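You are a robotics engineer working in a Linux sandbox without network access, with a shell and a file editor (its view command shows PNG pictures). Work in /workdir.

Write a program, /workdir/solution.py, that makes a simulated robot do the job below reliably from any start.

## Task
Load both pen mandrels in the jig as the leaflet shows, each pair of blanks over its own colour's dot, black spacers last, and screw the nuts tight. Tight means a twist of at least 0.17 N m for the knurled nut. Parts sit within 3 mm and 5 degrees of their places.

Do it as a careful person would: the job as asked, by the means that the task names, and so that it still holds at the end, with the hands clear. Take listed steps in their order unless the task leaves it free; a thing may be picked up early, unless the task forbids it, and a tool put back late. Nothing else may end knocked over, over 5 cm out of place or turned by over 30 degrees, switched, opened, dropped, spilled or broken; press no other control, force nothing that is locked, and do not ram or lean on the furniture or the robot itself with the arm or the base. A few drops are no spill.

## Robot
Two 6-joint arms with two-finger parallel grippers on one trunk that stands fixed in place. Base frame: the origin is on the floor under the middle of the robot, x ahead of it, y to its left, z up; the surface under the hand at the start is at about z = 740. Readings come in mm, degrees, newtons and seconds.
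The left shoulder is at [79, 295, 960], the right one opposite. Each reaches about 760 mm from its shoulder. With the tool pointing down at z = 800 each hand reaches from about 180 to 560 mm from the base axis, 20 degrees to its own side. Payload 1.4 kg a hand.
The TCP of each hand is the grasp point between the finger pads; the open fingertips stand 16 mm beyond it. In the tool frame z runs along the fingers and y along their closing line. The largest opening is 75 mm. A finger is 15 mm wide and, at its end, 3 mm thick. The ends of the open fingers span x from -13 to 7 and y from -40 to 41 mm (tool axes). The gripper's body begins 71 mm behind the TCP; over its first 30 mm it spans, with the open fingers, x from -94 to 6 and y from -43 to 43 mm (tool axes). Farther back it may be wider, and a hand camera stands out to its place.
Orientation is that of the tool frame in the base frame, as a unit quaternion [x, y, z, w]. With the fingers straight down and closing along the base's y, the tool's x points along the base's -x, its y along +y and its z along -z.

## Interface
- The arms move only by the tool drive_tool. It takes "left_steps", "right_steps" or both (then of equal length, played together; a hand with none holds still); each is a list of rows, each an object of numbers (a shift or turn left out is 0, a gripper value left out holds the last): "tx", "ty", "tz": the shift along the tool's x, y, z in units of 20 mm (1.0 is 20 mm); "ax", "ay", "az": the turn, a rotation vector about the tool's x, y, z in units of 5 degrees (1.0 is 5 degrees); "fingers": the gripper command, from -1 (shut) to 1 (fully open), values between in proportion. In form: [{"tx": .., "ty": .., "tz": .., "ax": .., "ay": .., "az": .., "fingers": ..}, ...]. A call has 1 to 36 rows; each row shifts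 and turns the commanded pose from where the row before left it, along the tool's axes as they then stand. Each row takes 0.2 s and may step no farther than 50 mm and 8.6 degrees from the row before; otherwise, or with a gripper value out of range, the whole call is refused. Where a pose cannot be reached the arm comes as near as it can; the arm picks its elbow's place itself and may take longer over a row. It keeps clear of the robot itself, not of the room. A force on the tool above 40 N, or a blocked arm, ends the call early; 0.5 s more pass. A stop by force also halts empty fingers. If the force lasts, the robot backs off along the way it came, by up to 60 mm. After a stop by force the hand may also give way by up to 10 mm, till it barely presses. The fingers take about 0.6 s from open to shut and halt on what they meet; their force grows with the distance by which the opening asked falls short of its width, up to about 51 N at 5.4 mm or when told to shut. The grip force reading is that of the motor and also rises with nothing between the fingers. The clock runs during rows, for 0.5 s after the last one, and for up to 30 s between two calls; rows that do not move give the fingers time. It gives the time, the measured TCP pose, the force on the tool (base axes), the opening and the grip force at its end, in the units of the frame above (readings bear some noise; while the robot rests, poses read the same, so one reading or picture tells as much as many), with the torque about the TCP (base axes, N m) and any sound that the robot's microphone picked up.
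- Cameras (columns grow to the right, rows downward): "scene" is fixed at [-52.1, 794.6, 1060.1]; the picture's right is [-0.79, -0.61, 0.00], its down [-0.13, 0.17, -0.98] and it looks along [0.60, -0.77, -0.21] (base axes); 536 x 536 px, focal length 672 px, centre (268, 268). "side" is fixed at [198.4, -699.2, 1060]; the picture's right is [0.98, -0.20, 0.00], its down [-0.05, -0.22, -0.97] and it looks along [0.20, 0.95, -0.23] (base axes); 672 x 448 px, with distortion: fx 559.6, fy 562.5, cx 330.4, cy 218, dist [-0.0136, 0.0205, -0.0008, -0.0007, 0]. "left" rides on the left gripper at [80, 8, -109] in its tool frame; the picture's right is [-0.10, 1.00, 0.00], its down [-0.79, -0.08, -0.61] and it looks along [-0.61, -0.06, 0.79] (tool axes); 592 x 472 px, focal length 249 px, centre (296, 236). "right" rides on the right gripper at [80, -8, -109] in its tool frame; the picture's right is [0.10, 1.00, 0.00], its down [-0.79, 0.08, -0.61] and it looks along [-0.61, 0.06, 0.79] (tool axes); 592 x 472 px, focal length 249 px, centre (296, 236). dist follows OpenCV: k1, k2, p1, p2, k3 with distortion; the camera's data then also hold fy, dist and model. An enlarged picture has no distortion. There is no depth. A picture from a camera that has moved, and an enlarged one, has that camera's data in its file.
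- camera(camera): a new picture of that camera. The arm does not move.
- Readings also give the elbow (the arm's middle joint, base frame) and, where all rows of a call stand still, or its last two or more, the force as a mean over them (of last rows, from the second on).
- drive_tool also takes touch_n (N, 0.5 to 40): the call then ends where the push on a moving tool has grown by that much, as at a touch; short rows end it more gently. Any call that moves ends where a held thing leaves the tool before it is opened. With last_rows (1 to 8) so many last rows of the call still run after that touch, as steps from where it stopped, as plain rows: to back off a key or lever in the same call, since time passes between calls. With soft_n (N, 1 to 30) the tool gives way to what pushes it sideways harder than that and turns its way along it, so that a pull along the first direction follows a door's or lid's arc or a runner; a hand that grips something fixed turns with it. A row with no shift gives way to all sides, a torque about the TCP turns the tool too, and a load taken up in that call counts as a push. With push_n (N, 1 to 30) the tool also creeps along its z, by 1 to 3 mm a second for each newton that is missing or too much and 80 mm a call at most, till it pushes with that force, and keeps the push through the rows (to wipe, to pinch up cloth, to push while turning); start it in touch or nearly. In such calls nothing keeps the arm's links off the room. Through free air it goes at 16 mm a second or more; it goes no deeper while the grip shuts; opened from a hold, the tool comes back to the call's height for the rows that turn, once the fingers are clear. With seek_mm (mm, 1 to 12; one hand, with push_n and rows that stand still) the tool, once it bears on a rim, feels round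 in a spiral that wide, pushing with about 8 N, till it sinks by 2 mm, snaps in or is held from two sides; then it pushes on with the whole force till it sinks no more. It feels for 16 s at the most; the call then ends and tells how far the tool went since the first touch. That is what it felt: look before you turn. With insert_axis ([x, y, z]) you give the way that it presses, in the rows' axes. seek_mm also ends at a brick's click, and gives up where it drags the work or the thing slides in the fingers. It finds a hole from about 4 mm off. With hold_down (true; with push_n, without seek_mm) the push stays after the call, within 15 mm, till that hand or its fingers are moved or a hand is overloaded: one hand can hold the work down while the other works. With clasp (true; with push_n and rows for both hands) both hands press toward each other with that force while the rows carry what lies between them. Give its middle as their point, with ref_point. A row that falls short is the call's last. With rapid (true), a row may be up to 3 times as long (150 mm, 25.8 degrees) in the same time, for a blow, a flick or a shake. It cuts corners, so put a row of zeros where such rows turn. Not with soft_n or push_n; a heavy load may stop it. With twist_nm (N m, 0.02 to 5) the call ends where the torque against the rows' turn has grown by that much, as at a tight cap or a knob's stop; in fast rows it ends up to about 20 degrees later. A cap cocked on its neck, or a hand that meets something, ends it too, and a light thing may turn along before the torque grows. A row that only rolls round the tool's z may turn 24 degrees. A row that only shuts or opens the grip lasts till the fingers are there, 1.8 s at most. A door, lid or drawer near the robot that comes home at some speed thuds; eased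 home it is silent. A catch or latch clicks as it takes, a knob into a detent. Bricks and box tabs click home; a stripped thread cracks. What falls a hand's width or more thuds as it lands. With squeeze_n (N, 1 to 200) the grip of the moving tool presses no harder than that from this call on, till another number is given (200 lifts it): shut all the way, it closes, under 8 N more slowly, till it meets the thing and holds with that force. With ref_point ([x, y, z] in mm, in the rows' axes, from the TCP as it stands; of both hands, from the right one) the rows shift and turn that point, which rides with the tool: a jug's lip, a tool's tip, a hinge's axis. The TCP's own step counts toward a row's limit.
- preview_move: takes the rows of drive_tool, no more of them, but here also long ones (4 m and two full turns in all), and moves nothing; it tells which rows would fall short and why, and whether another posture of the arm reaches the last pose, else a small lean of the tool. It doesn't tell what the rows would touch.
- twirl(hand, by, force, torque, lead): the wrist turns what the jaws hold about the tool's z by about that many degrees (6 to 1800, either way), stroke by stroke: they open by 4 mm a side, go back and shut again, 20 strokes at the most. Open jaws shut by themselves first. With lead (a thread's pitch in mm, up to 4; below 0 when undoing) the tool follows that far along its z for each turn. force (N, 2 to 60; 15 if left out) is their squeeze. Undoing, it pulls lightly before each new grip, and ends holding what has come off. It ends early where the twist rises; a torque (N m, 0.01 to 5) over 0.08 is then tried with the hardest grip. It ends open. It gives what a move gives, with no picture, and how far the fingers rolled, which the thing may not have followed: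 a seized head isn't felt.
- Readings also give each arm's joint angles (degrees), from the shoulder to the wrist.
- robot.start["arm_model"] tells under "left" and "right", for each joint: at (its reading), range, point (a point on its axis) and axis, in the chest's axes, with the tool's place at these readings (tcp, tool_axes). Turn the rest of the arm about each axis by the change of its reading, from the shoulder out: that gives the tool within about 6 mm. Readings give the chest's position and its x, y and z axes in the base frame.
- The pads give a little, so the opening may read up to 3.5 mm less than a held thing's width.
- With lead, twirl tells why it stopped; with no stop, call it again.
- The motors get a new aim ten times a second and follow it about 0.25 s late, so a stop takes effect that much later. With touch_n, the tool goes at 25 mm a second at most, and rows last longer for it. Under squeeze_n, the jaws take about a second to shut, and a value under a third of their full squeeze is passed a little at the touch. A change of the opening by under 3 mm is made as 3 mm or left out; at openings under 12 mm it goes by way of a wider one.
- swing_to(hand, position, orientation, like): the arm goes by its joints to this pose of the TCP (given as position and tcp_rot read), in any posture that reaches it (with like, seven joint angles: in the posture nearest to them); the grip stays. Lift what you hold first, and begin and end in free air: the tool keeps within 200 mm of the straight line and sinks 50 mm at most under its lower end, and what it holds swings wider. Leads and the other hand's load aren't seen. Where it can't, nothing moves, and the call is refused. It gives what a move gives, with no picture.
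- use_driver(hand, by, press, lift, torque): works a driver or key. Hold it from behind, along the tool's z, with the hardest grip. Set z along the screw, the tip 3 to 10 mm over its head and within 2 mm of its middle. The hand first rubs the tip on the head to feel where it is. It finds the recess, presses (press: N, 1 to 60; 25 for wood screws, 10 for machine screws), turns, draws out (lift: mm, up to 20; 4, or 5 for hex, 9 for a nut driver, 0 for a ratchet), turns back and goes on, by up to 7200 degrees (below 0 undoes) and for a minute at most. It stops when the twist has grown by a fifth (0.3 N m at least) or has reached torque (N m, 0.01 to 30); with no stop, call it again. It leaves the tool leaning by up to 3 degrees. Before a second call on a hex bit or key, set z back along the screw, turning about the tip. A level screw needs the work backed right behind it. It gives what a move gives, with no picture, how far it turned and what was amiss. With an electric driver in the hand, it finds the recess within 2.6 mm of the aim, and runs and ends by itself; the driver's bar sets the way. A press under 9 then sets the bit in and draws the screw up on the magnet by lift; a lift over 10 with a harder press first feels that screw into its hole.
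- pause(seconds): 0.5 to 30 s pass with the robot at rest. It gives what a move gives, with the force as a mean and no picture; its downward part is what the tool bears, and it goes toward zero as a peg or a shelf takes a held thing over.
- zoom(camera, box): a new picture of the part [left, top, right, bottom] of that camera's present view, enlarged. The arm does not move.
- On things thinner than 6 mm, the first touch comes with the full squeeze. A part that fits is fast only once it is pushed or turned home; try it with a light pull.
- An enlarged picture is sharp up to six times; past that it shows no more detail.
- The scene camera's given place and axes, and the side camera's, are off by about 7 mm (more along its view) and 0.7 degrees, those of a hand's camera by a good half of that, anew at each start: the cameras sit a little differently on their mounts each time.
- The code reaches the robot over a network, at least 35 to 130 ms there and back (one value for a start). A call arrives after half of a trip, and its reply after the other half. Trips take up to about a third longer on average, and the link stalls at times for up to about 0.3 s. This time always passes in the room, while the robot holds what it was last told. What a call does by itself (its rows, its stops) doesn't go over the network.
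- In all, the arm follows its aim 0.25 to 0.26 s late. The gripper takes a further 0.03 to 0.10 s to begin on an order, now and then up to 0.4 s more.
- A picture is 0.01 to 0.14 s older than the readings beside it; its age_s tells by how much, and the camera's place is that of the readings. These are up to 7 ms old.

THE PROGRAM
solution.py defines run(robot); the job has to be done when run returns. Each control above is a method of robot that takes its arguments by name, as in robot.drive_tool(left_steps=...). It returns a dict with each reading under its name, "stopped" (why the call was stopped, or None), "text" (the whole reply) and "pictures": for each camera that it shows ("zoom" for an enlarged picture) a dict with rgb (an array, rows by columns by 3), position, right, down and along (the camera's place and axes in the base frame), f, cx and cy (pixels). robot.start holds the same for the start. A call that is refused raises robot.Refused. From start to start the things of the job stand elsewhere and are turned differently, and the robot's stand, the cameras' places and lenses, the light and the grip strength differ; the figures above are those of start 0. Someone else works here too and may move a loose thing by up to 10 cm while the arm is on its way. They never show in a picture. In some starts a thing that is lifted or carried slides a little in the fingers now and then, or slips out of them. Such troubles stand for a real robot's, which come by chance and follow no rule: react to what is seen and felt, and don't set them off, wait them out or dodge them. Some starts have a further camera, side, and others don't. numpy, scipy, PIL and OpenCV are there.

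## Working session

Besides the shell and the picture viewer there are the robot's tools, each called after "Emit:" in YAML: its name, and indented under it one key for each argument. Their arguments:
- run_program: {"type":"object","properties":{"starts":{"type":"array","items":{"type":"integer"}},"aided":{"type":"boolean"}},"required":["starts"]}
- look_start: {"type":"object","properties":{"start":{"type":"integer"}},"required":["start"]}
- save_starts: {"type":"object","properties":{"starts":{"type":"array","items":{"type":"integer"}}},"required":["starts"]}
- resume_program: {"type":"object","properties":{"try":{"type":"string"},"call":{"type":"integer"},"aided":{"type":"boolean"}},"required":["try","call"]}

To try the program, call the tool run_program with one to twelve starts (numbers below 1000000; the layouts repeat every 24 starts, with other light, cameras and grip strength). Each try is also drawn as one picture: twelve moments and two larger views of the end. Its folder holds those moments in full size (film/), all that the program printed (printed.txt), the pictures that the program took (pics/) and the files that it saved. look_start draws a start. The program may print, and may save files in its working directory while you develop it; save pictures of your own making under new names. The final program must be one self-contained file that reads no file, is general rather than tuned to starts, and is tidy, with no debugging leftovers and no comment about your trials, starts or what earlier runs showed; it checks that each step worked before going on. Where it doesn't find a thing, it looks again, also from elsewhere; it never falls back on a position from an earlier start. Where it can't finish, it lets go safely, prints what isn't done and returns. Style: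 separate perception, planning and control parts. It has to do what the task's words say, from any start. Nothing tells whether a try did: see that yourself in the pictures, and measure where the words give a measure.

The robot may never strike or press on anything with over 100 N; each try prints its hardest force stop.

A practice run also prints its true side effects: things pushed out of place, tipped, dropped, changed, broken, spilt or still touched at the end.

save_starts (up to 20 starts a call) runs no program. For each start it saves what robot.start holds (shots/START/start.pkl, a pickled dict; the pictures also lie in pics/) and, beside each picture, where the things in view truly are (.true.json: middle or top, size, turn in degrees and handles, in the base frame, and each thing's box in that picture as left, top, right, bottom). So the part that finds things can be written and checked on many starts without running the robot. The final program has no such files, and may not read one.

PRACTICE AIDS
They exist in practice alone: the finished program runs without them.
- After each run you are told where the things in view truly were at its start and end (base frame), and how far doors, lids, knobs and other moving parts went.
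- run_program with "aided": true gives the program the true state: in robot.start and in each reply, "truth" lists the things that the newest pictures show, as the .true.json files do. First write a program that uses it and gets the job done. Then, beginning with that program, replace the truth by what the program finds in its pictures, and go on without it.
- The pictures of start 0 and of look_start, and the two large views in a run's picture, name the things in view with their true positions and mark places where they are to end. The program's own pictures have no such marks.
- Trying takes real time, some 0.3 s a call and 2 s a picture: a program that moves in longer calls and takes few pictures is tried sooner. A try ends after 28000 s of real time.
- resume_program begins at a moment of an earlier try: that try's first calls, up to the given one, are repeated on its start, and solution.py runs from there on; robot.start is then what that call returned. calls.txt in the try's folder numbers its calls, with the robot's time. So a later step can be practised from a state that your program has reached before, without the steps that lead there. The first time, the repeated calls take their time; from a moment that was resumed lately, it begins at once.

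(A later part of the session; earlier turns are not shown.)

```bash
cd /workdir; sed -n 318,550p src/b_perception.py
```

```text
def shank_of(mandrel):
    return replace(mandrel, feature=shank_contour, pivot=45.0)


def rod_of(mandrel, middle):
    return replace(mandrel, feature=partial(rod_contour, middle=middle), pivot=middle)


# ---- Matching contours with pictures ---------------------------------------------------

def match(body, view, detail=1, least=0.6):
    """How well the picture shows the body's contour; None if too little of it is in view."""
    points, tangents = contour(body, view.eye, detail)
    shown = view.shows(points)
    if shown.mean() < least:
        return None
    return float(view.edges.agreement(*view.trace(points, tangents))[shown].mean())


def fit(body, views, spread, reaches=(4, 3, 2, 2), detail=2):
    """Move a body so that its contour lies on the edges in the views.

    spread tells how far the pose may be off: three shifts and three turns about its middle, or rows of such.
    """
    spread = np.diag(spread) if np.ndim(spread) == 1 else spread
    firmness, moved = np.linalg.inv(spread.T @ spread + 1e-8 * np.eye(6)), np.zeros(6)
    for reach in reaches:
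        slopes, gaps, weights = [np.zeros((0, 6))], [[]], [[]]
        for view in views:
            points, tangents = contour(body, view.eye, detail)
            shown = view.shows(points)
            if shown.sum() < 6:
                continue
            points = points[shown]
            pixels, normals = view.trace(points, tangents[shown])
            gap, weight = view.edges.nearest(pixels, normals, reach)
            local = (points - view.eye) @ view.axes
            inward = -(normals * local[:, :2]).sum(1) / local[:, 2]
            shift = (np.c_[normals, inward] * view.focal / local[:, 2:]) @ view.axes.T
            slopes.append(np.c_[shift, np.radians(np.cross(points - body.middle, shift))])
            gaps.append(gap)
            weights.append(weight)
        slope, gap, weight = np.vstack(slopes), np.concatenate(gaps), np.concatenate(weights)
        step = np.zeros(6)
        for scale in (reach, reach / 2, reach / 3, reach / 3):
            trust = 0.3 * weight / (1 + ((gap - slope @ step) / scale) ** 2)
            step = np.linalg.solve((slope.T * trust) @ slope + firmness, (slope.T * trust) @ gap - firmness @ moved)
        moved += step
        body = body.moved(step[:3], step[3:])
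    return body


def slide(body, view, radius, scales=(1.0,), turns=((0, 0, 0),), detail=1):
    """Search radius pixels round the body's place in one view; scales move it along the line of sight."""
    steps = np.arange(-int(radius), int(radius) + 1)
    shifts = np.stack(np.meshgrid(steps, steps), -1).reshape(-1, 2).astype(np.float32)
    middle = view.project(body.middle)
    best = replace(body, score=-1.0)
    for turn in turns:
        trial = body.moved(0.0, turn)
        pixels, normals = view.trace(*contour(trial, view.eye, detail))
        for scale in scales:
            tried = (middle + (pixels - middle) * scale).astype(np.float32) + shifts[:, None]
            scores = view.edges.agreement(tried, normals.astype(np.float32)).mean(1)
            k = scores.argmax()
            if scores[k] > best.score:
                place = view.eye + view.ray(middle + shifts[k]) * view.depth(body.middle) / scale
                best = replace(trial.moved(place - body.middle), score=float(scores[k]))
    return best


def locate(body, view, radius, turning=(0, 0, 0), farther=0.03, tipping=0.0):
    """Find a body in a close view: within radius mm, a turn either way and a share of its distance."""
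    depth, turning = view.depth(body.middle), np.array(turning, float)
    turns = np.outer(evenly(np.linalg.norm(turning), 3.0), unit(turning))
    thread = body.kind == "mandrel" and (body.pivot or 0) > MANDREL - THREAD
    coarse = view.reduced(min(1.0, (6.0 if thread else 2.5) * depth / view.focal))
    scales = 1 + evenly(max(farther, 0.06 * (body.kind in BLANKS)), 0.015 if thread else 0.03)
    spread = [3, 3, 3, *np.maximum(np.minimum(np.abs(turning) / 2, 8), [tipping, tipping, 0])]
    firsts = [fit(slide(body, coarse, radius * coarse.focal / depth, scales, some, 2), [coarse], spread, (2, 2), 2)
              for some in np.array_split(turns, len(turns) // 8 * 2 + 1)]
    ray = (firsts[0].middle - view.eye) / view.depth(firsts[0].middle)
    starts = firsts + [first.moved((first.middle - view.eye) * ((depth + change) / view.depth(first.middle) - 1))
                       for first, change in product(firsts, (-2.5, 0, 2.5))]
    sides, rise = ((-0.4, 0.4), PITCH) if thread else ((0.0,), 0.5)
    best = replace(body, score=-1.0)
    for _ in range(4):                                   # a fit may lock onto a chamfer, or a thread's wrong turn
        found = [fit(start, [view], spread, (3, 2, 2) if thread else (4, 3, 2, 2), 3) for start in starts]
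        for trial in found:
            trial.score = match(trial, view, 3, 0.5) or 0.0
        before, best = best.score, max(found + [best], key=lambda trial: trial.score)
        if best.score < before + 0.015:
            break
        starts = [best.moved(view.axes @ [side, up * rise, 0] + ray * change) for side, up, change
                  in product(sides, (-1, 0, 1), (-2.2, 2.2) if thread else (-2.5, 0, 2.5))]
    return best


def looks_black(mandrel, view):
    """Whether the view is dark where a mandrel's hexagon would be."""
    pixels = view.project(mandrel.point(np.vstack([arc(7.5, z, 8)[:, :3] for z in (60, 64, 68)])))
    own = np.median(sample(view.rgb, pixels).mean(-1))
    return own < 0.32 * np.percentile(view.rgb[::6, ::6].mean(-1), 90)


def pinched(mandrel, pinch, hinge, held_at, swing=0.0, spin=0.0):
    """A mandrel laid flat between the pads, through the pinch; swung about the hinge, and spun."""
    axis = mandrel.axes[:, 2]
    axes = turned(swing * hinge) @ turned(np.degrees((axis @ hinge) * np.cross(hinge, axis))) @ mandrel.axes @ yawed(spin)
    return replace(mandrel, at=pinch - held_at * axes[:, 2], axes=axes)


def freedom(mandrel, pinch, hinge, sideways):
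    """The ways in which the pads let a mandrel move, each as far as is likely."""
    axis = mandrel.axes[:, 2]
    side = np.cross(hinge, axis)
    turns = np.array([2.5 * hinge, 0.5 * side, 5 * axis])
    return np.block([[np.array([3 * axis, sideways * side, 0.5 * hinge]), np.zeros((3, 3))],
                     [np.radians(np.cross(turns, mandrel.middle - pinch)), turns]])


def find_pinched(mandrel, pinch, hinge, view, holds, swings, spins):
    """A held mandrel that may have slid through the pinch, swung about the hinge and rolled between the pads."""
    coarse = view.reduced(min(1.0, 2.0 * view.depth(mandrel.middle) / view.focal))

    def best(trials, count):
        return sorted(trials, key=lambda trial: 0.003 * np.linalg.norm(trial.local(pinch)[:2]) - trial.score
                      + 0.2 * np.linalg.norm(trial.axes[:, 2] - mandrel.axes[:, 2]))[:count]

    def rated(trial):
        return replace(trial, score=slide(trial, coarse, 3).score)

    def fitted(trial, sideways):
        for each, reaches, detail in (coarse, (4, 3, 2), 2), (view, (3, 2, 2), 3):
            trial = fit(trial, [each], freedom(trial, pinch, hinge, sideways), reaches, detail)
        return replace(trial, score=(match(trial, view, 3, 0.5) or 0.0) * looks_black(trial, view))

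    trials = [pinched(mandrel, pinch, hinge, *pair) for pair in product(holds, swings)]
    trials = best([rated(trial) for trial in trials if view.shows(trial.point(SHANK * UP))], 6)
    trials = best([rated(replace(trial, axes=trial.axes @ yawed(spin))) for trial in trials for spin in spins], 5)
    return (best([fitted(*pair) for pair in product(trials, (1, 6))], 1) or [replace(mandrel, score=0.0)])[0]


def shows_bare_rod(mandrel, pinch, view):
    """Whether the view shows nothing but rod far under the pinch."""
    rod = rod_of(mandrel, mandrel.local(pinch)[2] - 63)
    return slide(rod, view.reduced(min(1.0, 2.5 * view.depth(pinch) / view.focal)), 14, 1 + evenly(0.24, 0.06)).score > 0.75


@dataclass
class Fix:
    """A body as one look found it; its place is less sure along the line of sight than across it."""
    body: Body
    sight: np.ndarray
    along: float = 1.0
    view: View = None

    def weight(self, blur):
        """blur is how far the hand's readings may have strayed since the look."""
        across, along = 0.12 ** 2 + blur ** 2, self.along ** 2 + blur ** 2
        return np.eye(3) / across + np.outer(self.sight, self.sight) * (1 / along - 1 / across)


def combined(fixes, blur=0.8):
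    """The body of the last fix, moved to the place that fits them all."""
    weights = np.array([fix.weight(blur * (fix is not fixes[-1])) for fix in fixes])
    places = np.array([fix.body.middle for fix in fixes])
    trust = np.ones(len(fixes))
    for _ in range(4):
        place = np.linalg.solve(np.einsum("n,nij->ij", trust, weights), np.einsum("n,nij,nj->i", trust, weights, places))
        trust = 1 / (1 + np.einsum("ni,nij,nj->n", places - place, weights, places - place) / 5)
    return fixes[-1].body.moved(place - places[-1])


# ---- Colours ---------------------------------------------------------------------------

def tint(colour):
    """Brightness, yellowness and purpleness of a colour given as logarithms over the table's."""
    red, green, blue = np.moveaxis(colour, -1, 0)
    return (red + green + blue) / 3, (red + green) / 2 - blue, (red + blue) / 2 - green


def is_bare(light, yellow, purple):
    """Whether a tint is that of the table, lit or in shade."""
    return (light > -0.58) & (np.abs(yellow) < 0.17) & (np.abs(purple) < 0.08)


def table_colour(view):
    """The commonest pale, plain colour in the view."""
    colour = view.edges.colour[::6, ::6].reshape(-1, 3)
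    light, yellow, purple = tint(colour)
    plain = np.linalg.norm(view.edges.direction[::6, ::6], axis=-1).ravel() < 0.3
    pale = plain & (light > np.percentile(light, 90) - 0.45) & (yellow < 0.4) & (np.abs(purple) < 0.15)
    return np.median(colour[pale] if pale.sum() > 20 else colour, 0)


def colour_of(body, view):
    """The tint of a part against the table round it."""
    radius, height = PARTS[body.kind]
    toward = bearing(body.local(view.eye))
    inside = np.vstack([arc((radius + BORE_MOUTH) / 2, height, 10)]
                       + [arc(radius * 0.9, height * z, 5, toward, 55) for z in (0.3, 0.5, 0.7)])
    pixels = view.project(body.point(inside[:, :3]))
    shown = view.open_at(pixels)
    own = np.median(sample(view.edges.colour, pixels[shown] if shown.any() else pixels), 0)
    table = table_colour(view)
    rim = view.project(body.at + np.vstack([arc(radius + gap, 0, 16)[:, :3] for gap in (5, 11)]))
    around = sample(view.edges.colour, rim)
    bare = is_bare(*tint(around - table))
    return (*tint(own - (np.median(around[bare], 0) if bare.sum() > 5 else table)), bare.mean())


def kinds_for(light, yellow, purple):
    if yellow > 0.38 and purple < 0.05:
        return ("brass", "nut", "yellow")
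    if purple > 0.17 and yellow < 0.2:
        return ("purple",)
    if abs(purple) < 0.14 and -0.25 < yellow < 0.33:
        return ("spacer",) if light < -0.8 else ("steel",)
    return ()


# ---- Finding the loose parts -----------------------------------------------------------

def ring_kernel(radius):
    """Weights that sum up the edge directions round a circle."""
    half = int(radius + 2)
    x, y = np.meshgrid(*[np.arange(-half, half + 1.0)] * 2)
    band = np.maximum(0, 1 - np.abs(np.hypot(x, y) - radius) / 1.2)
    angle = 2 * np.arctan2(y, x)
    return [(band * wave(angle) / band.sum()).astype(np.float32) for wave in (np.cos, np.sin)]
```

```bash
cd /workdir; sed -n 1,370p src/d_planning.py
```

```text
# ======================================================================================
# Planning
# ======================================================================================

FAR = 60.0                                               # clearances count up to this


def finger_balls():
    """Balls (x, y, z, radius) that fill one finger; y counts from its inner face."""
    balls = []
    for z in (14, 10.5, 6, 0.5, -6, -14, -23, -33, -44, -56):
        radius = (3 + 0.3 * (16 - z)) / 2
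        low, high = np.interp(z, [-56, -44, -23, 14], [-98, -84, -44, -6.5]) + 1.3 * radius, 6.5 - radius
        balls += [(x, radius, z, radius) for x in np.linspace(low, high, int((high - low) / radius / 1.6) + 2)]
    return np.array(balls)


FINGER_BALLS = finger_balls()
HAND_BALLS = np.array([(x, y, -75, 14) for x in (-83, -63, -44, -25, -5) for y in (-32, -11, 11, 32)]
                      + [(-80, 0, -96, 16)] + [(-43, 0, z, 31) for z in (-105, -130, -155, -178)]
                      + [(x, 0, -118, 9) for x in (0, 14, 28, 42, 56, 70)])
CAMERA_BALL = np.array([0, 0, -12, 19.0])                # in the camera's axes


def prisms(body):
    """Rounded prisms (half x, half y, rounding, low, high) that bound a body."""
    if body.kind == "jig":
        return [(*JIG_HALF, 0, 0, JIG_HEIGHT), (*JIG_FOOT, 0, 0, FOOT_HEIGHT)]
    if body.kind == "rack":
        return [(*RACK_HALF, 0, 0, RACK_HEIGHT), (*RACK_FOOT, 0, 0, FOOT_HEIGHT)]
    if body.kind == "mandrel":
        return [(0, 0, SHANK_RADIUS, 0, SHANK), (0, 0, COLLAR_FLAT * 1.15, SHANK, COLLAR_TOP),
                (0, 0, ROD_RADIUS, COLLAR_TOP, MANDREL)]
    radius, height = PARTS[body.kind]
    return [(radius, radius, 0, 0, height) if body.kind in BLANKS else (0, 0, radius, 0, height)]


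def block(low, high):
    """An upright box as a solid."""
    return pose_of(np.add(low, high) / 2, np.eye(3)), np.subtract(high, low) / 2, 0.0


def solids_of(body, slack=0.0):
    """A blank, which tips over easily, is given a berth; the jig and the rack may be given slack."""
    berth = 2.5 if body.kind in BLANKS else -slack * (body.kind in ("jig", "rack"))
    return [(pose_of(body.point([0, 0, (low + high) / 2]), body.axes), np.array([x, y, (high - low) / 2 + berth]),
             rounding + berth) for x, y, rounding, low, high in prisms(body)]


def column(place, radius, height=75.0):
    return pose_of(place + height / 2 * UP, np.eye(3)), np.array([0, 0, height / 2]), radius


def balls_of(body):
    """Balls that cover a body, in the frame that it is posed in."""
    balls = []
    for x, y, rounding, low, high in prisms(body):
        radius = np.hypot(x, y) + rounding
        inset = min(radius, (high - low) / 2)
        for z in np.linspace(low + inset, high - inset, int((high - low) / (radius + 6)) + 1):
            balls.append((*body.point([0, 0, z]), radius))
    return np.array(balls)


def hulls_of(body):
    """Sets of points whose hulls cover a body."""
    hulls = []
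    for x, y, rounding, low, high in prisms(body):
        corners = np.array(list(product({x, -x}, {y, -y}, (low - 0.5, high + 0.5))))
        hulls.append(body.point(np.vstack(corners[:, None] + arc(rounding + 1 + min(x, 10) / 4, 0, 12)[:, :3])))
    return hulls


def finger_hulls(pose, gap):
    """Sets of points whose hulls cover the ends of the fingers."""
    corners = np.array([(x, gap / 2 + y, z) for z, thick, low in ((18, 5, -9), (-14, 15, -36)) for x in (low, 9) for y in (-2, thick)])
    return [carried(pose, corners * [1, side, 1]) for side in (1, -1)]


def distances(points, solids):
    """From each point to the nearest solid."""
    flat = points.reshape(-1, 3)
    nearest = np.full(len(flat), 2 * FAR)
    columns = np.ascontiguousarray(flat.T)
    for pose, half, rounding in solids:
        bounds = np.abs(pose[:3, :3]) @ (half + [rounding, rounding, 0]) + 1.5 * FAR
        near = np.flatnonzero((np.abs(columns - pose[:3, 3:]) < bounds[:, None]).all(0))
        x, y, z = np.abs(pose[:3, :3].T @ (columns[:, near] - pose[:3, 3:])) - half[:, None]
        side = np.hypot(np.maximum(x, 0), np.maximum(y, 0)) + np.minimum(np.maximum(x, y), 0) - rounding
        gap = np.hypot(np.maximum(side, 0), np.maximum(z, 0)) + np.minimum(np.maximum(side, z), 0)
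        nearest[near] = np.minimum(nearest[near], gap)
    return nearest.reshape(points.shape[:-1])


class World:
    """What is known to be on the table."""
    STAND = [block((-200, -420, 770), (160, 420, 850))]
    UNSEEN = [block((AREA[0][0], -1000, TABLE), (1200, 1000, TABLE + RACK_SEAT + MANDREL + 5))]

    def __init__(self):
        self.bodies, self.jig, self.clutter = [], None, list(self.UNSEEN)
        self.stacks, self.spots, self.mishaps = [], None, []

    def solids(self, without=(), slack=0.0):
        return self.STAND + self.clutter + [solid for body in self.bodies if body not in without
                                            for solid in solids_of(body, slack)]

    def screens(self):
        return [solid for body in self.fixtures for solid in solids_of(body)]

    def of_kind(self, *kinds):
        return [body for body in self.bodies if body.kind in kinds]

    @property
    def fixtures(self):
        return self.of_kind("jig", "rack")

    def loose(self, *kinds):
        """Those that are not yet in the jig."""
        return [body for body in self.of_kind(*kinds) if not any(body in stack.bodies for stack in self.stacks)]

    def missing(self):
        """The kinds of which the map holds too few."""
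        return [kind for kind, count in COUNTS.items() if len(self.of_kind(kind)) < count]

    def misgivings(self, chain, poses):
        """What it costs to use tool poses like those at which a step has failed."""
        return sum(3.0 * (np.linalg.norm(difference(poses, pose) * TURN_WEIGHT, axis=-1) < 90)
                   for other, pose in self.mishaps if other is chain)

    def changed(self, without, added=()):
        other = copy(self)
        other.bodies = [body for body in self.bodies if body not in without] + list(added)
        return other

    def mark_spots(self):
        """Places to put a part down at: those amid the things that stand on the table."""
        known = np.array([body.at[:2] for body in self.bodies], np.float32)
        grid = np.stack(np.meshgrid(*[np.arange(*ends, 20.0) for ends in AREA], TABLE), -1).reshape(-1, 3)
        hull = cv2.convexHull(known)
        self.spots = grid[[cv2.pointPolygonTest(hull, (x, y), True) > 5 for x, y, _ in grid]]


def arm_balls(chain, joints, gap, load=None):
    """Centres and radii of balls that cover forearm, hand and load."""
    links = chain.links(joints)
    tool = links[..., 5, :, :] @ chain.tool
    camera = [*carried(chain.mount(), CAMERA_BALL[None, :3])[0], CAMERA_BALL[3]]
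    balls = np.vstack([FINGER_BALLS, FINGER_BALLS * [1, -1, 1, 1], HAND_BALLS, camera] + ([balls_of(load)] if load else []))
    sides = np.sign(balls[:, 1:2]) * (np.arange(len(balls)) < 2 * len(FINGER_BALLS))[:, None]
    centres = carried(tool, balls[:, :3]) + sides * (np.asarray(gap)[..., None] / 2 * tool[..., :3, 1])[..., None, :]
    elbow, wrist, knuckle, palm = np.moveaxis(chain.riding(links, chain.points)[..., 2:, :], -2, 0)
    limb = [wrist + share * (elbow - wrist) for share in (0, 0.17, 0.34, 0.5)] + [knuckle + (knuckle - palm) / 3]
    return np.concatenate([centres, np.stack(limb, -2)], -2), np.r_[balls[:, 3], [48] * len(limb)]


def clearance(chain, joints, solids, gap, load=None, table=True):
    """How far the arm, with this opening and load, stays from the solids and from the table."""
    centres, radii = arm_balls(chain, joints, gap, load)
    room = distances(centres, solids) - radii
    above = centres[..., 2] - radii - TABLE
    above[..., :0 if table else 2 * len(FINGER_BALLS)] = FAR
    return np.minimum(np.minimum(room, above).min(-1), FAR)


# ---- Ways through free air -------------------------------------------------------------

LEVERS = np.array([9.0, 9.0, 7.0, 4.5, 3.5, 2.5])        # mm that a degree of each joint may move the hand


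def span(a, b):
    return np.linalg.norm((a - b) * LEVERS, axis=-1)


def route(chain, start, goal, solids, gap, load=None, margin=22.0):
    """Joint poses from start to goal that keep the margin, or as much of it as their ends allow."""
    ends = clearance(chain, np.array([start, goal]), solids, gap, load)
    places = chain.pose(np.array([start, goal]))[:, :3, 3]

    def free(joints):
        away = np.linalg.norm(chain.pose(joints)[:, None, :3, 3] - places, axis=-1)
        return clearance(chain, joints, solids, gap, load) >= np.minimum(margin, (ends - 1.5 + 0.08 * away).min(1))

    def passable(a, b):
        return free(np.linspace(a, b, int(span(a, b) / 14) + 3)[1:-1]).all()

    def shortened(way):
        last = next(k for k in range(len(way) - 1, 0, -1) if k == 1 or passable(way[0], way[k]))
        return [way[0]] + (shortened(way[last:]) if last < len(way) - 1 else [way[last]])

    if passable(start, goal):
        return [start, goal]
    random = np.random.default_rng(0)
    for count in (300, 900):
        share = np.clip(random.uniform(-0.4, 1.4, (count, 1)), 0, 1)
        scatter = (random.normal(size=(count, 6)) - [0, 0.8, 0, 0, 0, 0]) * random.uniform(2, 28, (count, 1)) * [0.4, 1, 1, 0.4, 0.4, 0.3]
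        scatter[:, 3] -= scatter[:, 1:3].sum(1) * random.uniform(0.5, 1, count)   # the hand keeps most of its lean
        nodes = np.clip(start + share * (goal - start) + scatter, *chain.limits.T)
        nodes = np.vstack([start, goal, nodes[free(nodes)]])
        tightness = clearance(chain, nodes, solids, gap, load).clip(10) ** -2.0
        costs, checked = (span(nodes[:, None], nodes) ** 2 + 60 ** 2) * (tightness + tightness[:, None]), set()
        for _ in range(200):
            before = dijkstra(costs, indices=1, return_predecessors=True)[1]
            if before[0] < 0:
                break
            way = [0]
            while way[-1] != 1:
                way.append(before[way[-1]])
            barred = [pair for pair in zip(way, way[1:]) if pair not in checked and not passable(*nodes[list(pair)])]
            if not barred:
                return shortened(nodes[way])
            checked.update(zip(way, way[1:]))
            for a, b in barred:
                costs[a, b] = costs[b, a] = 0
    return None


def paced(way, step):
    """Joint poses along a way, at most step apart, easing in and out."""
    lengths = np.r_[0, np.cumsum([max(span(a, b), np.abs(a - b).sum() * step / 7.5) for a, b in zip(way, way[1:])])]
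    marks = [0.0]
    while marks[-1] < lengths[-1] or len(marks) < 2:
        corner = np.abs(lengths - marks[-1]).min()
        marks.append(min(lengths[-1], marks[-1] + min(step, step / 3 + corner / 2)))
    return np.stack([np.interp(marks[1:], lengths, column) for column in np.transpose(way)], -1)


# ---- Places to look from ---------------------------------------------------------------

OVER_FLOOR = 6.0 * UP                                    # where a small part would show


def perches_of(fixture):
    """Places over the top and the foot of the jig or the rack, where a dropped part may come to rest."""
    (x, y, _, _, top), (foot_x, foot_y, _, _, foot) = prisms(fixture)
    plate = [(u, v, top) for u, v in product(evenly(x - 8, 17), evenly(y - 8, 17))]
    ledge = [(u, v, foot) for u, v in product(evenly(foot_x - 7, 17), evenly(foot_y - 7, 17)) if abs(u) > x or abs(v) > y]
    return fixture.point(plate + ledge) + OVER_FLOOR


def in_sight(chain, joints, points, solids):
    """How well each pose's wide view would show each point, from 0 to 1."""
    cameras = chain.pose(joints) @ chain.mount()
    rays = points - cameras[:, None, :3, 3]
    local, length = rays @ cameras[:, :3, :3], np.linalg.norm(rays, axis=-1)
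    across, down = np.moveaxis(local[..., :2] / np.maximum(local[..., 2:], 1), -1, 0)
    quality = ((np.abs(across) < 1.08) & (down > -0.86) & (down < -0.2)
               & (rays[..., 2] < -0.42 * length)) * np.clip((620 - length) / 200, 0, 1)
    rows, columns = np.nonzero(quality)
    toward = rays[rows, columns] / rays[rows, columns][:, 2:]
    for rise in (12, 32, 55):
        quality[rows, columns] *= distances(points[columns] + rise * toward, solids) > 4
    return quality


def viewpoints(chain, world, count, lowest, tilts, random):
    """Random poses in free air, with the hand no lower than lowest and leaning within tilts."""
    azimuth, reach = random.uniform(-85, 85, count), random.uniform(230, 600, count)
    places = chain.points[0] * [1, 1, 0] + heading(azimuth) * reach[:, None]
    places[:, 2] = random.uniform(lowest, 1060, count)
    axes = tool_axes(azimuth + random.normal(0, 22, count), random.uniform(*tilts, count),
                     random.normal(0, 1, count) * random.choice([10, 50], count))
    joints, reached = chain.solve(pose_of(places, axes), rounds=10)
    joints = joints[reached & (places[:, 0] > AREA[0][0] + 10)]
    return joints[clearance(chain, joints, world.solids(), FULL_GAP) > 28]


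# ---- Grips and transfers ---------------------------------------------------------------

AZIMUTHS = np.arange(0.0, 360.0, 10.0)
STAND_OFF = 45.0                                         # from where the hand comes to a rod, and leaves it
EASY = 10.0                                              # transfers that cost less leave the hand ample room
ROD_PINCH, SHALLOW_PINCH = (-1, 0, 3), (-1.5, 0, 14)     # the shallow one is for parts that touch a wall
BRUSH = 6.0                                              # how far the fingers may be bent aside by the jig
JAW_ROOM = 6.0                                           # between each open finger and the thing


@dataclass(frozen=True)
class Grip:
    """The tool leans by tilt from a thing's axis; its point pinch lies on that axis at height."""
    tilt: float
    height: float
    pinch: tuple
    cost: float = 0.0
    lean: float = 0.0                                    # sideways; the closing fingers tip the thing by as much
    askew: float = 0.0                                   # from the faces of a blank
    spin: float = 0.0                                    # round the fingers

    def tool(self, azimuth):
        """The tool's pose in the thing's axes."""
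        axes = yawed(azimuth + self.askew) @ turned([self.lean, 0, 0]) @ tool_axes(0, self.tilt, self.spin)
        return pose_of(self.height * UP - axes @ self.pinch, axes)

    @property
    def endwise(self):
        return abs(self.spin) == 90

    def opening(self, body):
        """The gap with which the fingers come to a body."""
        return (body.height if self.endwise else width_of(body, self.askew)) + 2 * JAW_ROOM


def lying_grips(body):
    """The grips with which a thing that lies can be taken from above, to be stood up."""
    if body.kind == "mandrel":
        return [Grip(tilt, height, (-1, 0, 7), abs(tilt - 90) / 15 + abs(height - 200) / 15, spin=spin)
                for tilt, height, spin in product((55, 72, 90, 108, 125), (182, 196, 210), (0, 180))]
    if body.kind in BLANKS:
        return [Grip(tilt, 42, (0, 0, 10), (tilt - 58) / 4) for tilt in (58, 65, 72)]
    return [Grip(tilt, body.height / 2, (0, 0, 13), abs(tilt - 68) / 8 + abs(askew) / 6, askew=askew)
            for tilt, askew in product((60, 68, 76), (0, 15, -15))]


def shifting_grips(body):
    """The grips, across it or by its ends, with which a part that lies can be moved as it lies."""
    grip, grips = partial(Grip, height=body.height / 2, pinch=(1.5, 0, 10 if body.kind in BLANKS else 12)), []
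    for side, lean in product((1, -1), (-25, -12, 0, 14, 28, 42)):
        grips += [grip(90, cost=1 + abs(lean) / 20, askew=-side * lean, spin=side * 90)]
        grips += [grip(90 + side * lean, cost=abs(lean) / 20 + abs(askew) / 6, askew=askew, spin=90 - side * 90)
                  for askew in ((0,) if body.kind in BLANKS else (0, 18, -18))]
    return grips + [replace(each, pinch=SHALLOW_PINCH, cost=each.cost + 4) for each in grips if 42 in (abs(each.askew), abs(each.tilt - 90))]


def steepest(body):
    """How far the tool can lean while it stands a part on the table."""
    return 57 if body.kind in BLANKS else 47


def grips_for(body):
    """The grips with which a thing can be fitted."""
    if body.lying:
        return lying_grips(body)
    if body.kind == "mandrel":
        return [Grip(tilt, height, ROD_PINCH, abs(tilt - 62) / 10 + (height - 105) / 40)
                for tilt in (57, 62, 68, 75) for height in (105, 135)]
    if body.kind in BLANKS:
        return [Grip(tilt, height, (0, 0, 7), abs(tilt - 48) / 8 + (height - 30) / 10)
                for tilt, height in ((30, 30), (37, 30), (43, 30), (48, 30), (52, 38), (43, 38), (57, 42))]
    return [Grip(tilt, 8.2 + 1.5 * (body.kind == "spacer"), (1.5, 0, 12), abs(tilt - 45) / 8) for tilt in (25, 32, 39, 45, 49)]


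def relay_grips(body):
    """The grips with which a part can be moved to a better place."""
    if body.lying:
        return shifting_grips(body)
    tilts = (4, 15, 25, 32, 39, 45)
    if body.kind in BLANKS:
        return [Grip(tilt, 38, (0, 0, 7), abs(lean) / 3 + 3 * (askew != 0), lean, askew) for tilt in tilts
                for lean, askew in ((0, 0), (10, 0), (-10, 0), (0, 22), (0, 45), (0, -22))]
    return [Grip(tilt, min(body.height - 3.3, height) + tilt / 90 + abs(lean) / 9, (1.5, 0, 12),
                 abs(lean) / 5 + (height - 8) / 4, lean)
            for tilt in tilts for lean in (0, 10, -10, 20, -20) for height in (8, 14)[:1 + (body.kind == "spacer")]
            ] + [Grip(tilt, 8.2, SHALLOW_PINCH, 4) for tilt in (43, 48)]


WRENCH_GRIPS = [Grip(tilt, 5.5, (-2, 0, 5), abs(tilt - 45) / 10) for tilt in (39, 45, 52, 60)]


def width_of(body, askew=0.0):
    """How far a body keeps the fingers apart."""
    across = np.abs(heading(askew * (body.kind in BLANKS))).sum()
    return 2 * across * (ROD_RADIUS if body.kind == "mandrel" else PARTS[body.kind][0])


def forward(poses):
    """The level direction in which the fingers point."""
    return unit(np.cross(poses[..., :3, 1], UP))
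```

```bash
cd /workdir; sed -n 370,725p src/d_planning.py
```

```text
def slack_of(chain, joints):
    return np.minimum(joints - chain.limits[:, 0], chain.limits[:, 1] - joints).min(-1)


def stance_costs(chain, poses, stages, solids, gaps):
    """What it costs to work at each tool pose, by way of stages (back, up, least room); inf if barred."""
    costs, rows = np.zeros(poses.shape[:-2]), np.ones(poses.shape[:-2], bool)
    joints, gaps, elbow = chain.guess(poses), np.broadcast_to(gaps, costs.shape), 180.0
    for back, up, least in stages:
        joints[rows], reached = chain.solve(shifted(poses[rows], up * UP - back * forward(poses[rows])), joints[rows], 10)
        rows[rows], elbow = reached, np.minimum(elbow, joints[..., 2])
        if not rows.any():
            break
        room = clearance(chain, joints[rows], solids, gaps[rows], table=False)
        slack = slack_of(chain, joints[rows])
        costs[rows] += 6 / np.clip(room - least + 1, 0.1, 14) + 3 / (np.minimum(slack, 15) + 1)
        rows[rows] = (room > least) & (slack > 1)
        if not rows.any():
            break
    stretch = np.maximum(level_distance(poses[..., :3, 3], chain.points[0]) - 500, 0) / 90
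    costs += (np.abs(joints[..., 4] - 90) / 45) ** 2 + stretch ** 2 + np.clip((62 - elbow) / 10, 0, 2.5) ** 2
    return np.where(rows, costs, np.inf)


def hidden_share(chain, poses, body, solids):
    """How much of a part the solids hide from the camera at each tool pose."""
    eyes = (poses @ chain.mount())[..., None, :3, 3]
    radius, *ends = (PARTS[body.kind][0], 1, body.height) if body.kind in PARTS else (ROD_RADIUS, 175, 205)
    marks = body.point(np.vstack([arc(radius, z, 4)[:, :3] for z in np.linspace(*ends, 3)]))
    shares = np.linspace(0.05, 0.85, 18)[:, None, None, None, None]
    return (distances(marks + shares * (eyes - marks), solids) < 2).any(0).mean(-1)


def hover_height(body, grip):
    """How far above its grip the hand first stops."""
    return 30 if body.lying else body.height - grip.height + 22


def pick_costs(chain, world, body, grips):
    """Costs of taking a body up, or of putting it down, by grip and azimuth."""
    cornered = body.kind in PARTS and (body.lying or distances(body.at[None], world.screens())[0] < 12)
    solids, costs = world.solids([body], BRUSH * cornered), np.full((len(grips), len(AZIMUTHS)), np.inf)
    columns = AZIMUTHS == 90 if body.lying else AZIMUTHS % (90 if body.kind in BLANKS else 10) == 0
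    poses = body.pose @ np.array([grip.tool(AZIMUTHS[columns]) for grip in grips])
    if body.kind == "mandrel" and not body.lying:
        stages, hidden = ((0, 0, 8), (STAND_OFF, 0, 8), (0, RACK_HEIGHT, 8)), 0.0
    else:
        high = np.array([hover_height(body, grip) for grip in grips])
        stages = ((0, 0, 2.5), (0, high.max() / 2, 2.5), (0, high.max(), 5))
        hidden = hidden_share(chain, shifted(poses, high[:, None, None] * UP), body, solids)
        hidden = np.where(hidden > 0.3, np.inf, 10 * hidden) + 2 * hidden_share(chain, poses, body, solids)
    gaps = np.c_[[grip.opening(body) for grip in grips]]
    costs[:, columns] = stance_costs(chain, poses, stages, solids, gaps) + hidden + world.misgivings(chain, poses)
    if body.kind == "mandrel" and body.lying:
        ways = np.array([raised(chain, pose, body, grip.height) for pose, grip in zip(poses[:, 0], grips)])
        costs[:, columns] += stance_costs(chain, ways, ((0, 0, 5),), solids, gaps).mean(1, keepdims=True) / 2
    return costs + np.c_[[grip.cost for grip in grips]]


def standing_cost(arms, world, part):
    """What it costs to take a part that lies, so that it can be stood up."""
    return min(99, *(pick_costs(arm.chain, world, part, lying_grips(part)).min() for arm in arms))


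def handier(arms, world, body):
    """A part that lies is the same from both ends; this gives it the way round that suits the hands."""
    ways_round = [body, body.flipped()] if body.lying and body.kind in PARTS else []
    return min(ways_round, key=partial(standing_cost, arms, world), default=body)


def clockwise_runs(costs):
    """For how many azimuths in a row, clockwise from each, the costs stay low."""
    return np.cumprod([np.roll(costs < 9, k, -1) for k in range(16)], 0).sum(0)


def fit_costs(chain, world, body, grips, stack):
    """Costs of fitting a body at its place in the jig, by grip and by azimuth from the jig's x."""
    poses = pose_of(stack.entry(body), world.jig.axes) @ np.array([grip.tool(AZIMUTHS) for grip in grips])
    depth = min(stack.entry(body)[2] - stack.seat(body)[2], 80)
    solids = world.solids((body, *stack.bodies))
    stages = ((0, 32, 10), (0, 0, 10), (0, -depth / 2, 8), (0, -depth, 6), (STAND_OFF, -depth, 8))
    costs = stance_costs(chain, poses, stages, solids, width_of(body) + 2 * JAW_ROOM) + world.misgivings(chain, poses)
    if body.kind in BLANKS:
        costs += 6 * (AZIMUTHS % 90 > 0) + np.abs(wrap(AZIMUTHS, 90)) / 10
    if body.kind == "nut":                               # its first turn should be a long one
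        steps = clockwise_runs(costs)
        costs = np.where(steps > 4, costs / 2 + (16 - steps) / 3, np.inf)
    return costs


def outlook(chain, tool, place):
    """How far the tool has to draw back from this pose for its camera to show a place under it."""
    for back in np.arange(70.0, 131, 10):
        camera = shifted(tool, -back * forward(tool)) @ chain.mount()
        _, down, along = (place - camera[:3, 3]) @ camera[:3, :3]
        if down > -0.8 * along:
            break
    return back


def free_depth(arm, pose, most, world):
    """How far the hand can sink from a pose, with a rod between its fingers."""
    depths = np.arange(most, 0, -2.0)[::-1]
    joints, reached = arm.chain.solve(shifted(pose, -np.outer(depths, UP)), arm.joints)
    free = reached & (clearance(arm.chain, joints, world.solids(), arm.gap + 8) > 3.5)
    return depths[np.cumprod(free) > 0].max(initial=0.0)


def free_turn(arm, pose, centre, solids):
    """How far the hand can swing from a pose, clockwise round the upright through centre."""
    angles = -np.arange(3.0, 160, 3)
    joints, reached = arm.chain.solve(swung(pose, centre, angles))
    free = (reached & (slack_of(arm.chain, joints) > 2) & (np.abs(joints[:, 4] - 90) < 60)
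            & (clearance(arm.chain, joints, solids, 50) > 8))
    return angles[np.cumprod(free) > 0].min(initial=0.0)


def best_wrench(arms, world, stack):
    """The arm, grip and azimuth from which a nut on its rod can be turned farthest at a stroke."""
    nut, options = stack.bodies[-1], []
    poses = pose_of(nut.at, np.eye(3)) @ np.array([grip.tool(AZIMUTHS) for grip in WRENCH_GRIPS])
    for arm in arms:
        costs = stance_costs(arm.chain, poses, ((0, 0, 8), (0, -8, 8), (STAND_OFF, 0, 8)), world.solids(stack.bodies), 50)
        costs = costs / 3 - clockwise_runs(costs) + np.c_[[grip.cost for grip in WRENCH_GRIPS]]
        grip, azimuth = np.unravel_index(costs.argmin(), costs.shape)
        options.append((costs.min(), arm, WRENCH_GRIPS[grip], AZIMUTHS[azimuth]))
    return min(options, key=lambda option: option[0])[1:]


class Stack:
    """One socket of the jig and what stands in it, from the mandrel up."""

    def __init__(self, jig, side):
        self.colour, self.bodies = jig.colours[side > 0], []
        self.socket, self.tight = jig.point([0, side * SOCKET_OFFSET, JIG_HEIGHT]), False

    @property
    def needs(self):
        """The kind of thing that comes next; None when all are on."""
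        kind = (*ORDER, None)[len(self.bodies)]
        return self.colour if kind == "blank" else kind

    @property
    def filled(self):
        """How high up the mandrel its parts reach."""
        return FIRST_SEAT + sum(part.height for part in self.bodies[1:])

    def shift(self, change):
        for body in self.bodies:
            body.at = body.at + change

    def entry(self, body):
        """Where the body's lower face meets the socket or the rod."""
        return self.bodies[0].top if self.bodies and body.kind != "mandrel" else self.socket

    def seat(self, body):
        if body.kind == "mandrel":
            return self.socket - (SHANK + SOCKET_DEPTH) * UP
        return self.bodies[0].point(self.filled * UP)


@dataclass(eq=False)
class Transfer:
    """One arm takes a body with a grip and brings it to a stack, to a spot on the table, or only upright."""
    arm: object
    body: Body
    grip: Grip
    taking: float                                        # azimuths, in the body's and in the goal's axes
    leaving: float
    goal: object
    cost: float


def best_transfer(arm, body, grips, taking, leaving, goal):
    """The cheapest pairing of the costs of taking a body and of leaving it."""
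    costs = taking[:, :, None] + leaving[:, None, :]
    if body.kind == "mandrel":                           # its hexagon has to meet the socket's
        costs = costs + np.where((AZIMUTHS[:, None] - AZIMUTHS - HEX_TURN) % 60 == 0, 0, np.inf)
    grip, first, second = np.unravel_index(costs.argmin(), costs.shape)
    return Transfer(arm, body, grips[grip], AZIMUTHS[first], AZIMUTHS[second], goal, costs.min())


def cheapest(transfers):
    return min((each for each in transfers if each and each.cost < np.inf), key=lambda each: each.cost, default=None)


def direct_transfer(arms, world, bodies, stack):
    """The best way to bring one of the bodies to the stack in one go; None if there is none."""
    options = []
    for arm, body in product(arms, bodies):
        if body.lying:
            continue
        grips = grips_for(body)
        taking = pick_costs(arm.chain, world, body, grips)
        if np.isfinite(taking).any():
            options.append(best_transfer(arm, body, grips, taking, fit_costs(arm.chain, world, body, grips, stack), stack))
    return cheapest(options)


def raising(arms, world, mandrel):
    """The best way to take up a mandrel that lies; None if there is none."""
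    grips = lying_grips(mandrel)
    return cheapest(best_transfer(arm, mandrel, grips, pick_costs(arm.chain, world, mandrel, grips),
                                  np.zeros((len(grips), len(AZIMUTHS))), None) for arm in arms)


def within_reach(arms, world, body, most=np.inf):
    """Whether a hand can take a part up at less than this cost."""
    return any(pick_costs(arm.chain, world, body, grips).min() < most
               for grips in (grips_for(body), relay_grips(body))[:1 + (body.kind in PARTS)] for arm in arms)


def placings(world, body, spot, upright):
    """Ways to put a part down on a spot."""
    if upright:
        return [replace(body, at=spot, axes=yawed(world.jig.yaw + yaw)) for yaw in (0, 30, -30)[:1 + 2 * (body.kind in BLANKS)]]
    return [body.moved(spot + PARTS[body.kind][0] * UP - body.middle, yaw * UP) for yaw in (0, 50, -50, 100, -100, 150, -150)]


def relay(arms, world, body, suits, upright=True):
    """A way to move a part to a free spot, where suits(world, part) holds; None if there is none."""
    grips, ways = lying_grips(body) if body.lying and upright else relay_grips(body), []
    for arm in arms:
        taking = pick_costs(arm.chain, world, body, grips)
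        best = [k for k in np.argsort(taking.min(1))[:6] if taking[k].min() < np.inf]
        leaving = [replace(grips[k], lean=0, tilt=min(grips[k].tilt, steepest(body))) if upright else grips[k] for k in best]
        ways += [(arm, [grips[k] for k in best], leaving, taking[best])] * bool(best)
    room = distances(world.spots + 8 * UP, world.solids([body]))
    order = np.argsort(level_distance(world.spots, world.jig.point([-140, 0, 0])) / 8 - np.minimum(room, 70))
    found = []
    for spot in world.spots[order][room[order] > 30][:80 * bool(ways)]:
        if any(level_distance(spot, option.goal.middle) < 35 for option in found):
            continue
        for moved in placings(world, body, spot, upright):
            after = world.changed([body], [moved])
            option = cheapest(best_transfer(arm, body, grips, taking, pick_costs(arm.chain, after, moved, leaving), moved)
                              for arm, grips, leaving, taking in ways)
            if option and suits(after, moved):
                found.append(option)
                break
        if len(found) > 2:
            break
    return cheapest(found)


def blockers_of(arms, world, body):
    """The fewest neighbours that keep the hands from a part; none if moving them would not help."""
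    blockers = sorted((other for other in world.loose(*PARTS) if other is not body and level_distance(other.at, body.at) < 190),
                      key=lambda other: -level_distance(other.at, body.at))
    if within_reach(arms, world, body) or not within_reach(arms, world.changed(blockers), body):
        return []
    for other in list(blockers):
        if within_reach(arms, world.changed([each for each in blockers if each is not other]), body):
            blockers.remove(other)
    return blockers


def clear_way(arms, world, body, depth=1):
    """A way to move one of the neighbours that keep the hands from a part."""
    blockers = blockers_of(arms, world, body)
    option = cheapest(relay(arms, world, other, lambda after, _: within_reach(arms, after.changed(blockers), body))
                      for other in blockers)
    return option or cheapest(clear_way(arms, world, other, depth - 1) for other in blockers if depth)


def suiting(arms, stacks, most):
    """A test of whether a part can be taken to one of the stacks at less than this cost."""
    def suits(world, part):
        direct = cheapest(direct_transfer(arms, world, [part], stack) for stack in stacks)
        return direct is not None and direct.cost < most
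    return suits


def bring_out(arms, world, bodies, stacks):
    """A step toward having one of these parts where it can be taken to one of the stacks."""
    for most in (EASY, np.inf):
        option = cheapest(relay(arms, world, body, suiting(arms, stacks, most)) for body in bodies)
        if option:
            return option
    return (cheapest(relay(arms, world, body, lambda after, part: standing_cost(arms, after, part) < 6, upright=False)
                     for body in bodies if body.lying) or cheapest(clear_way(arms, world, body) for body in bodies))


def raised(chain, pose, mandrel, height):
    """Poses by which a hand that holds a lying mandrel at this height draws it up till it hangs."""
    ways = -np.outer(np.linspace(0, height, 9), mandrel.axes[:, 2])
    level = ways[np.abs(level_distance(pose[:3, 3] + ways, chain.points[0]) - 370).argmin()]
    angles = np.radians(np.arange(15.0, 91, 15))[:, None]
    return shifted(pose, (1 - np.cos(angles)) * level + np.sin(angles) * height * UP)


def hanging_pose(arm, pose):
    """The steep pose of the tool at this place from which its camera best sees a hanging mandrel."""
    poses = pose_of(pose[:3, 3], tool_axes(bearing(forward(pose)), np.array([28.0, 18, 8, 0])))
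    joints, reached = arm.chain.solve(poses, arm.joints)
    return poses[np.argmax(reached & (slack_of(arm.chain, joints) > 3))]


def hole_under(world, place):
    """Where a mandrel stands that has slid into a hole right under this place; None if there is no hole."""
    rack = world.of_kind("rack")[0]
    floors = ([rack.point([side * RACK_PITCH / 2, 0, RACK_SEAT]) for side in (1, -1)]
              + [stack.socket - SHANK * UP for stack in world.stacks])
    return next((floor for floor in floors if level_distance(floor, place) < 12), None)


def parking_pose(arm, world):
    """The pose of the held mandrel on the nearest free spot from which it can be taken again."""
    spots = world.spots[distances(world.spots + 8 * UP, world.solids()) > 25]
    to_tool, options = np.linalg.inv(arm.load.pose), []
    for spot in sorted(spots, key=lambda spot: level_distance(spot, arm.held.at)):
        azimuths = bearing(spot - arm.chain.points[0]) + np.array([0.0, 25, -25]) - bearing(forward(to_tool))
        poses = pose_of(spot, yawed(azimuths))
        stages = ((0, 0, 10), (0, JIG_HEIGHT + 14, 10), (STAND_OFF, 0, 10))
        costs = stance_costs(arm.chain, poses @ to_tool, stages, world.solids(), FULL_GAP / 2)
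        if costs.min() < np.inf and within_reach([arm], world, arm.load.posed(poses[costs.argmin()]), 7):
            room = distances(spot[None] + 8 * UP, world.solids())[0]
            options.append((costs.min() + level_distance(spot, arm.held.at) / 40 - min(room, 60) / 10, poses[costs.argmin()]))
        if len(options) > 7:
            break
    return min(options, key=lambda option: option[0], default=(0, None))[1]


def shut_in(arms, world):
    """The parts that the hands could hardly get at with the mandrels in the jig, and the stacks as they then are."""
    later = world.changed(world.loose("mandrel", *PARTS))
    stacks = [copy(stack) for stack in world.stacks]
    for stack in stacks:
        mandrel = Body("mandrel", np.zeros(3))
        stack.bodies = [replace(mandrel, at=stack.seat(mandrel))]
        later.clutter = later.clutter + [column(stack.socket, 18, MANDREL - SHANK)]
    return [part for part in world.loose(*PARTS) if not within_reach(arms, later, part, 8)], stacks


def next_transfer(arms, world):
    """What to move next, going through the leaflet's steps on both mandrels in turn."""
    level = min(len(stack.bodies) for stack in world.stacks)
    stacks = [stack for stack in world.stacks if len(stack.bodies) == level]
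    urgent, later = [part for part in world.loose(*PARTS) if part.at[2] > TABLE + 40], stacks
    if not any(stack.bodies for stack in world.stacks):
        urgent, later = shut_in(arms, world)
    for part in urgent:                                  # they would only get harder to reach
        early = bring_out(arms, world, [part], later)
        if early:
            return early
    option = (cheapest(raising(arms, world, mandrel) for mandrel in world.loose("mandrel") if mandrel.lying)
              or cheapest(direct_transfer(arms, world, world.loose(stack.needs), stack) for stack in stacks))
    if option is None and level == 0:
        return cheapest(clear_way(arms, world, mandrel) for mandrel in world.loose("mandrel"))
    if option is None:
        return cheapest(bring_out(arms, world, world.loose(stack.needs), [stack]) for stack in stacks)
    if level > 0 and option.cost > EASY + 1:
        detour = relay(arms, world, option.body, suiting(arms, [option.goal], EASY))
        return detour if detour and detour.cost + 3 < option.cost else option
    return option
```

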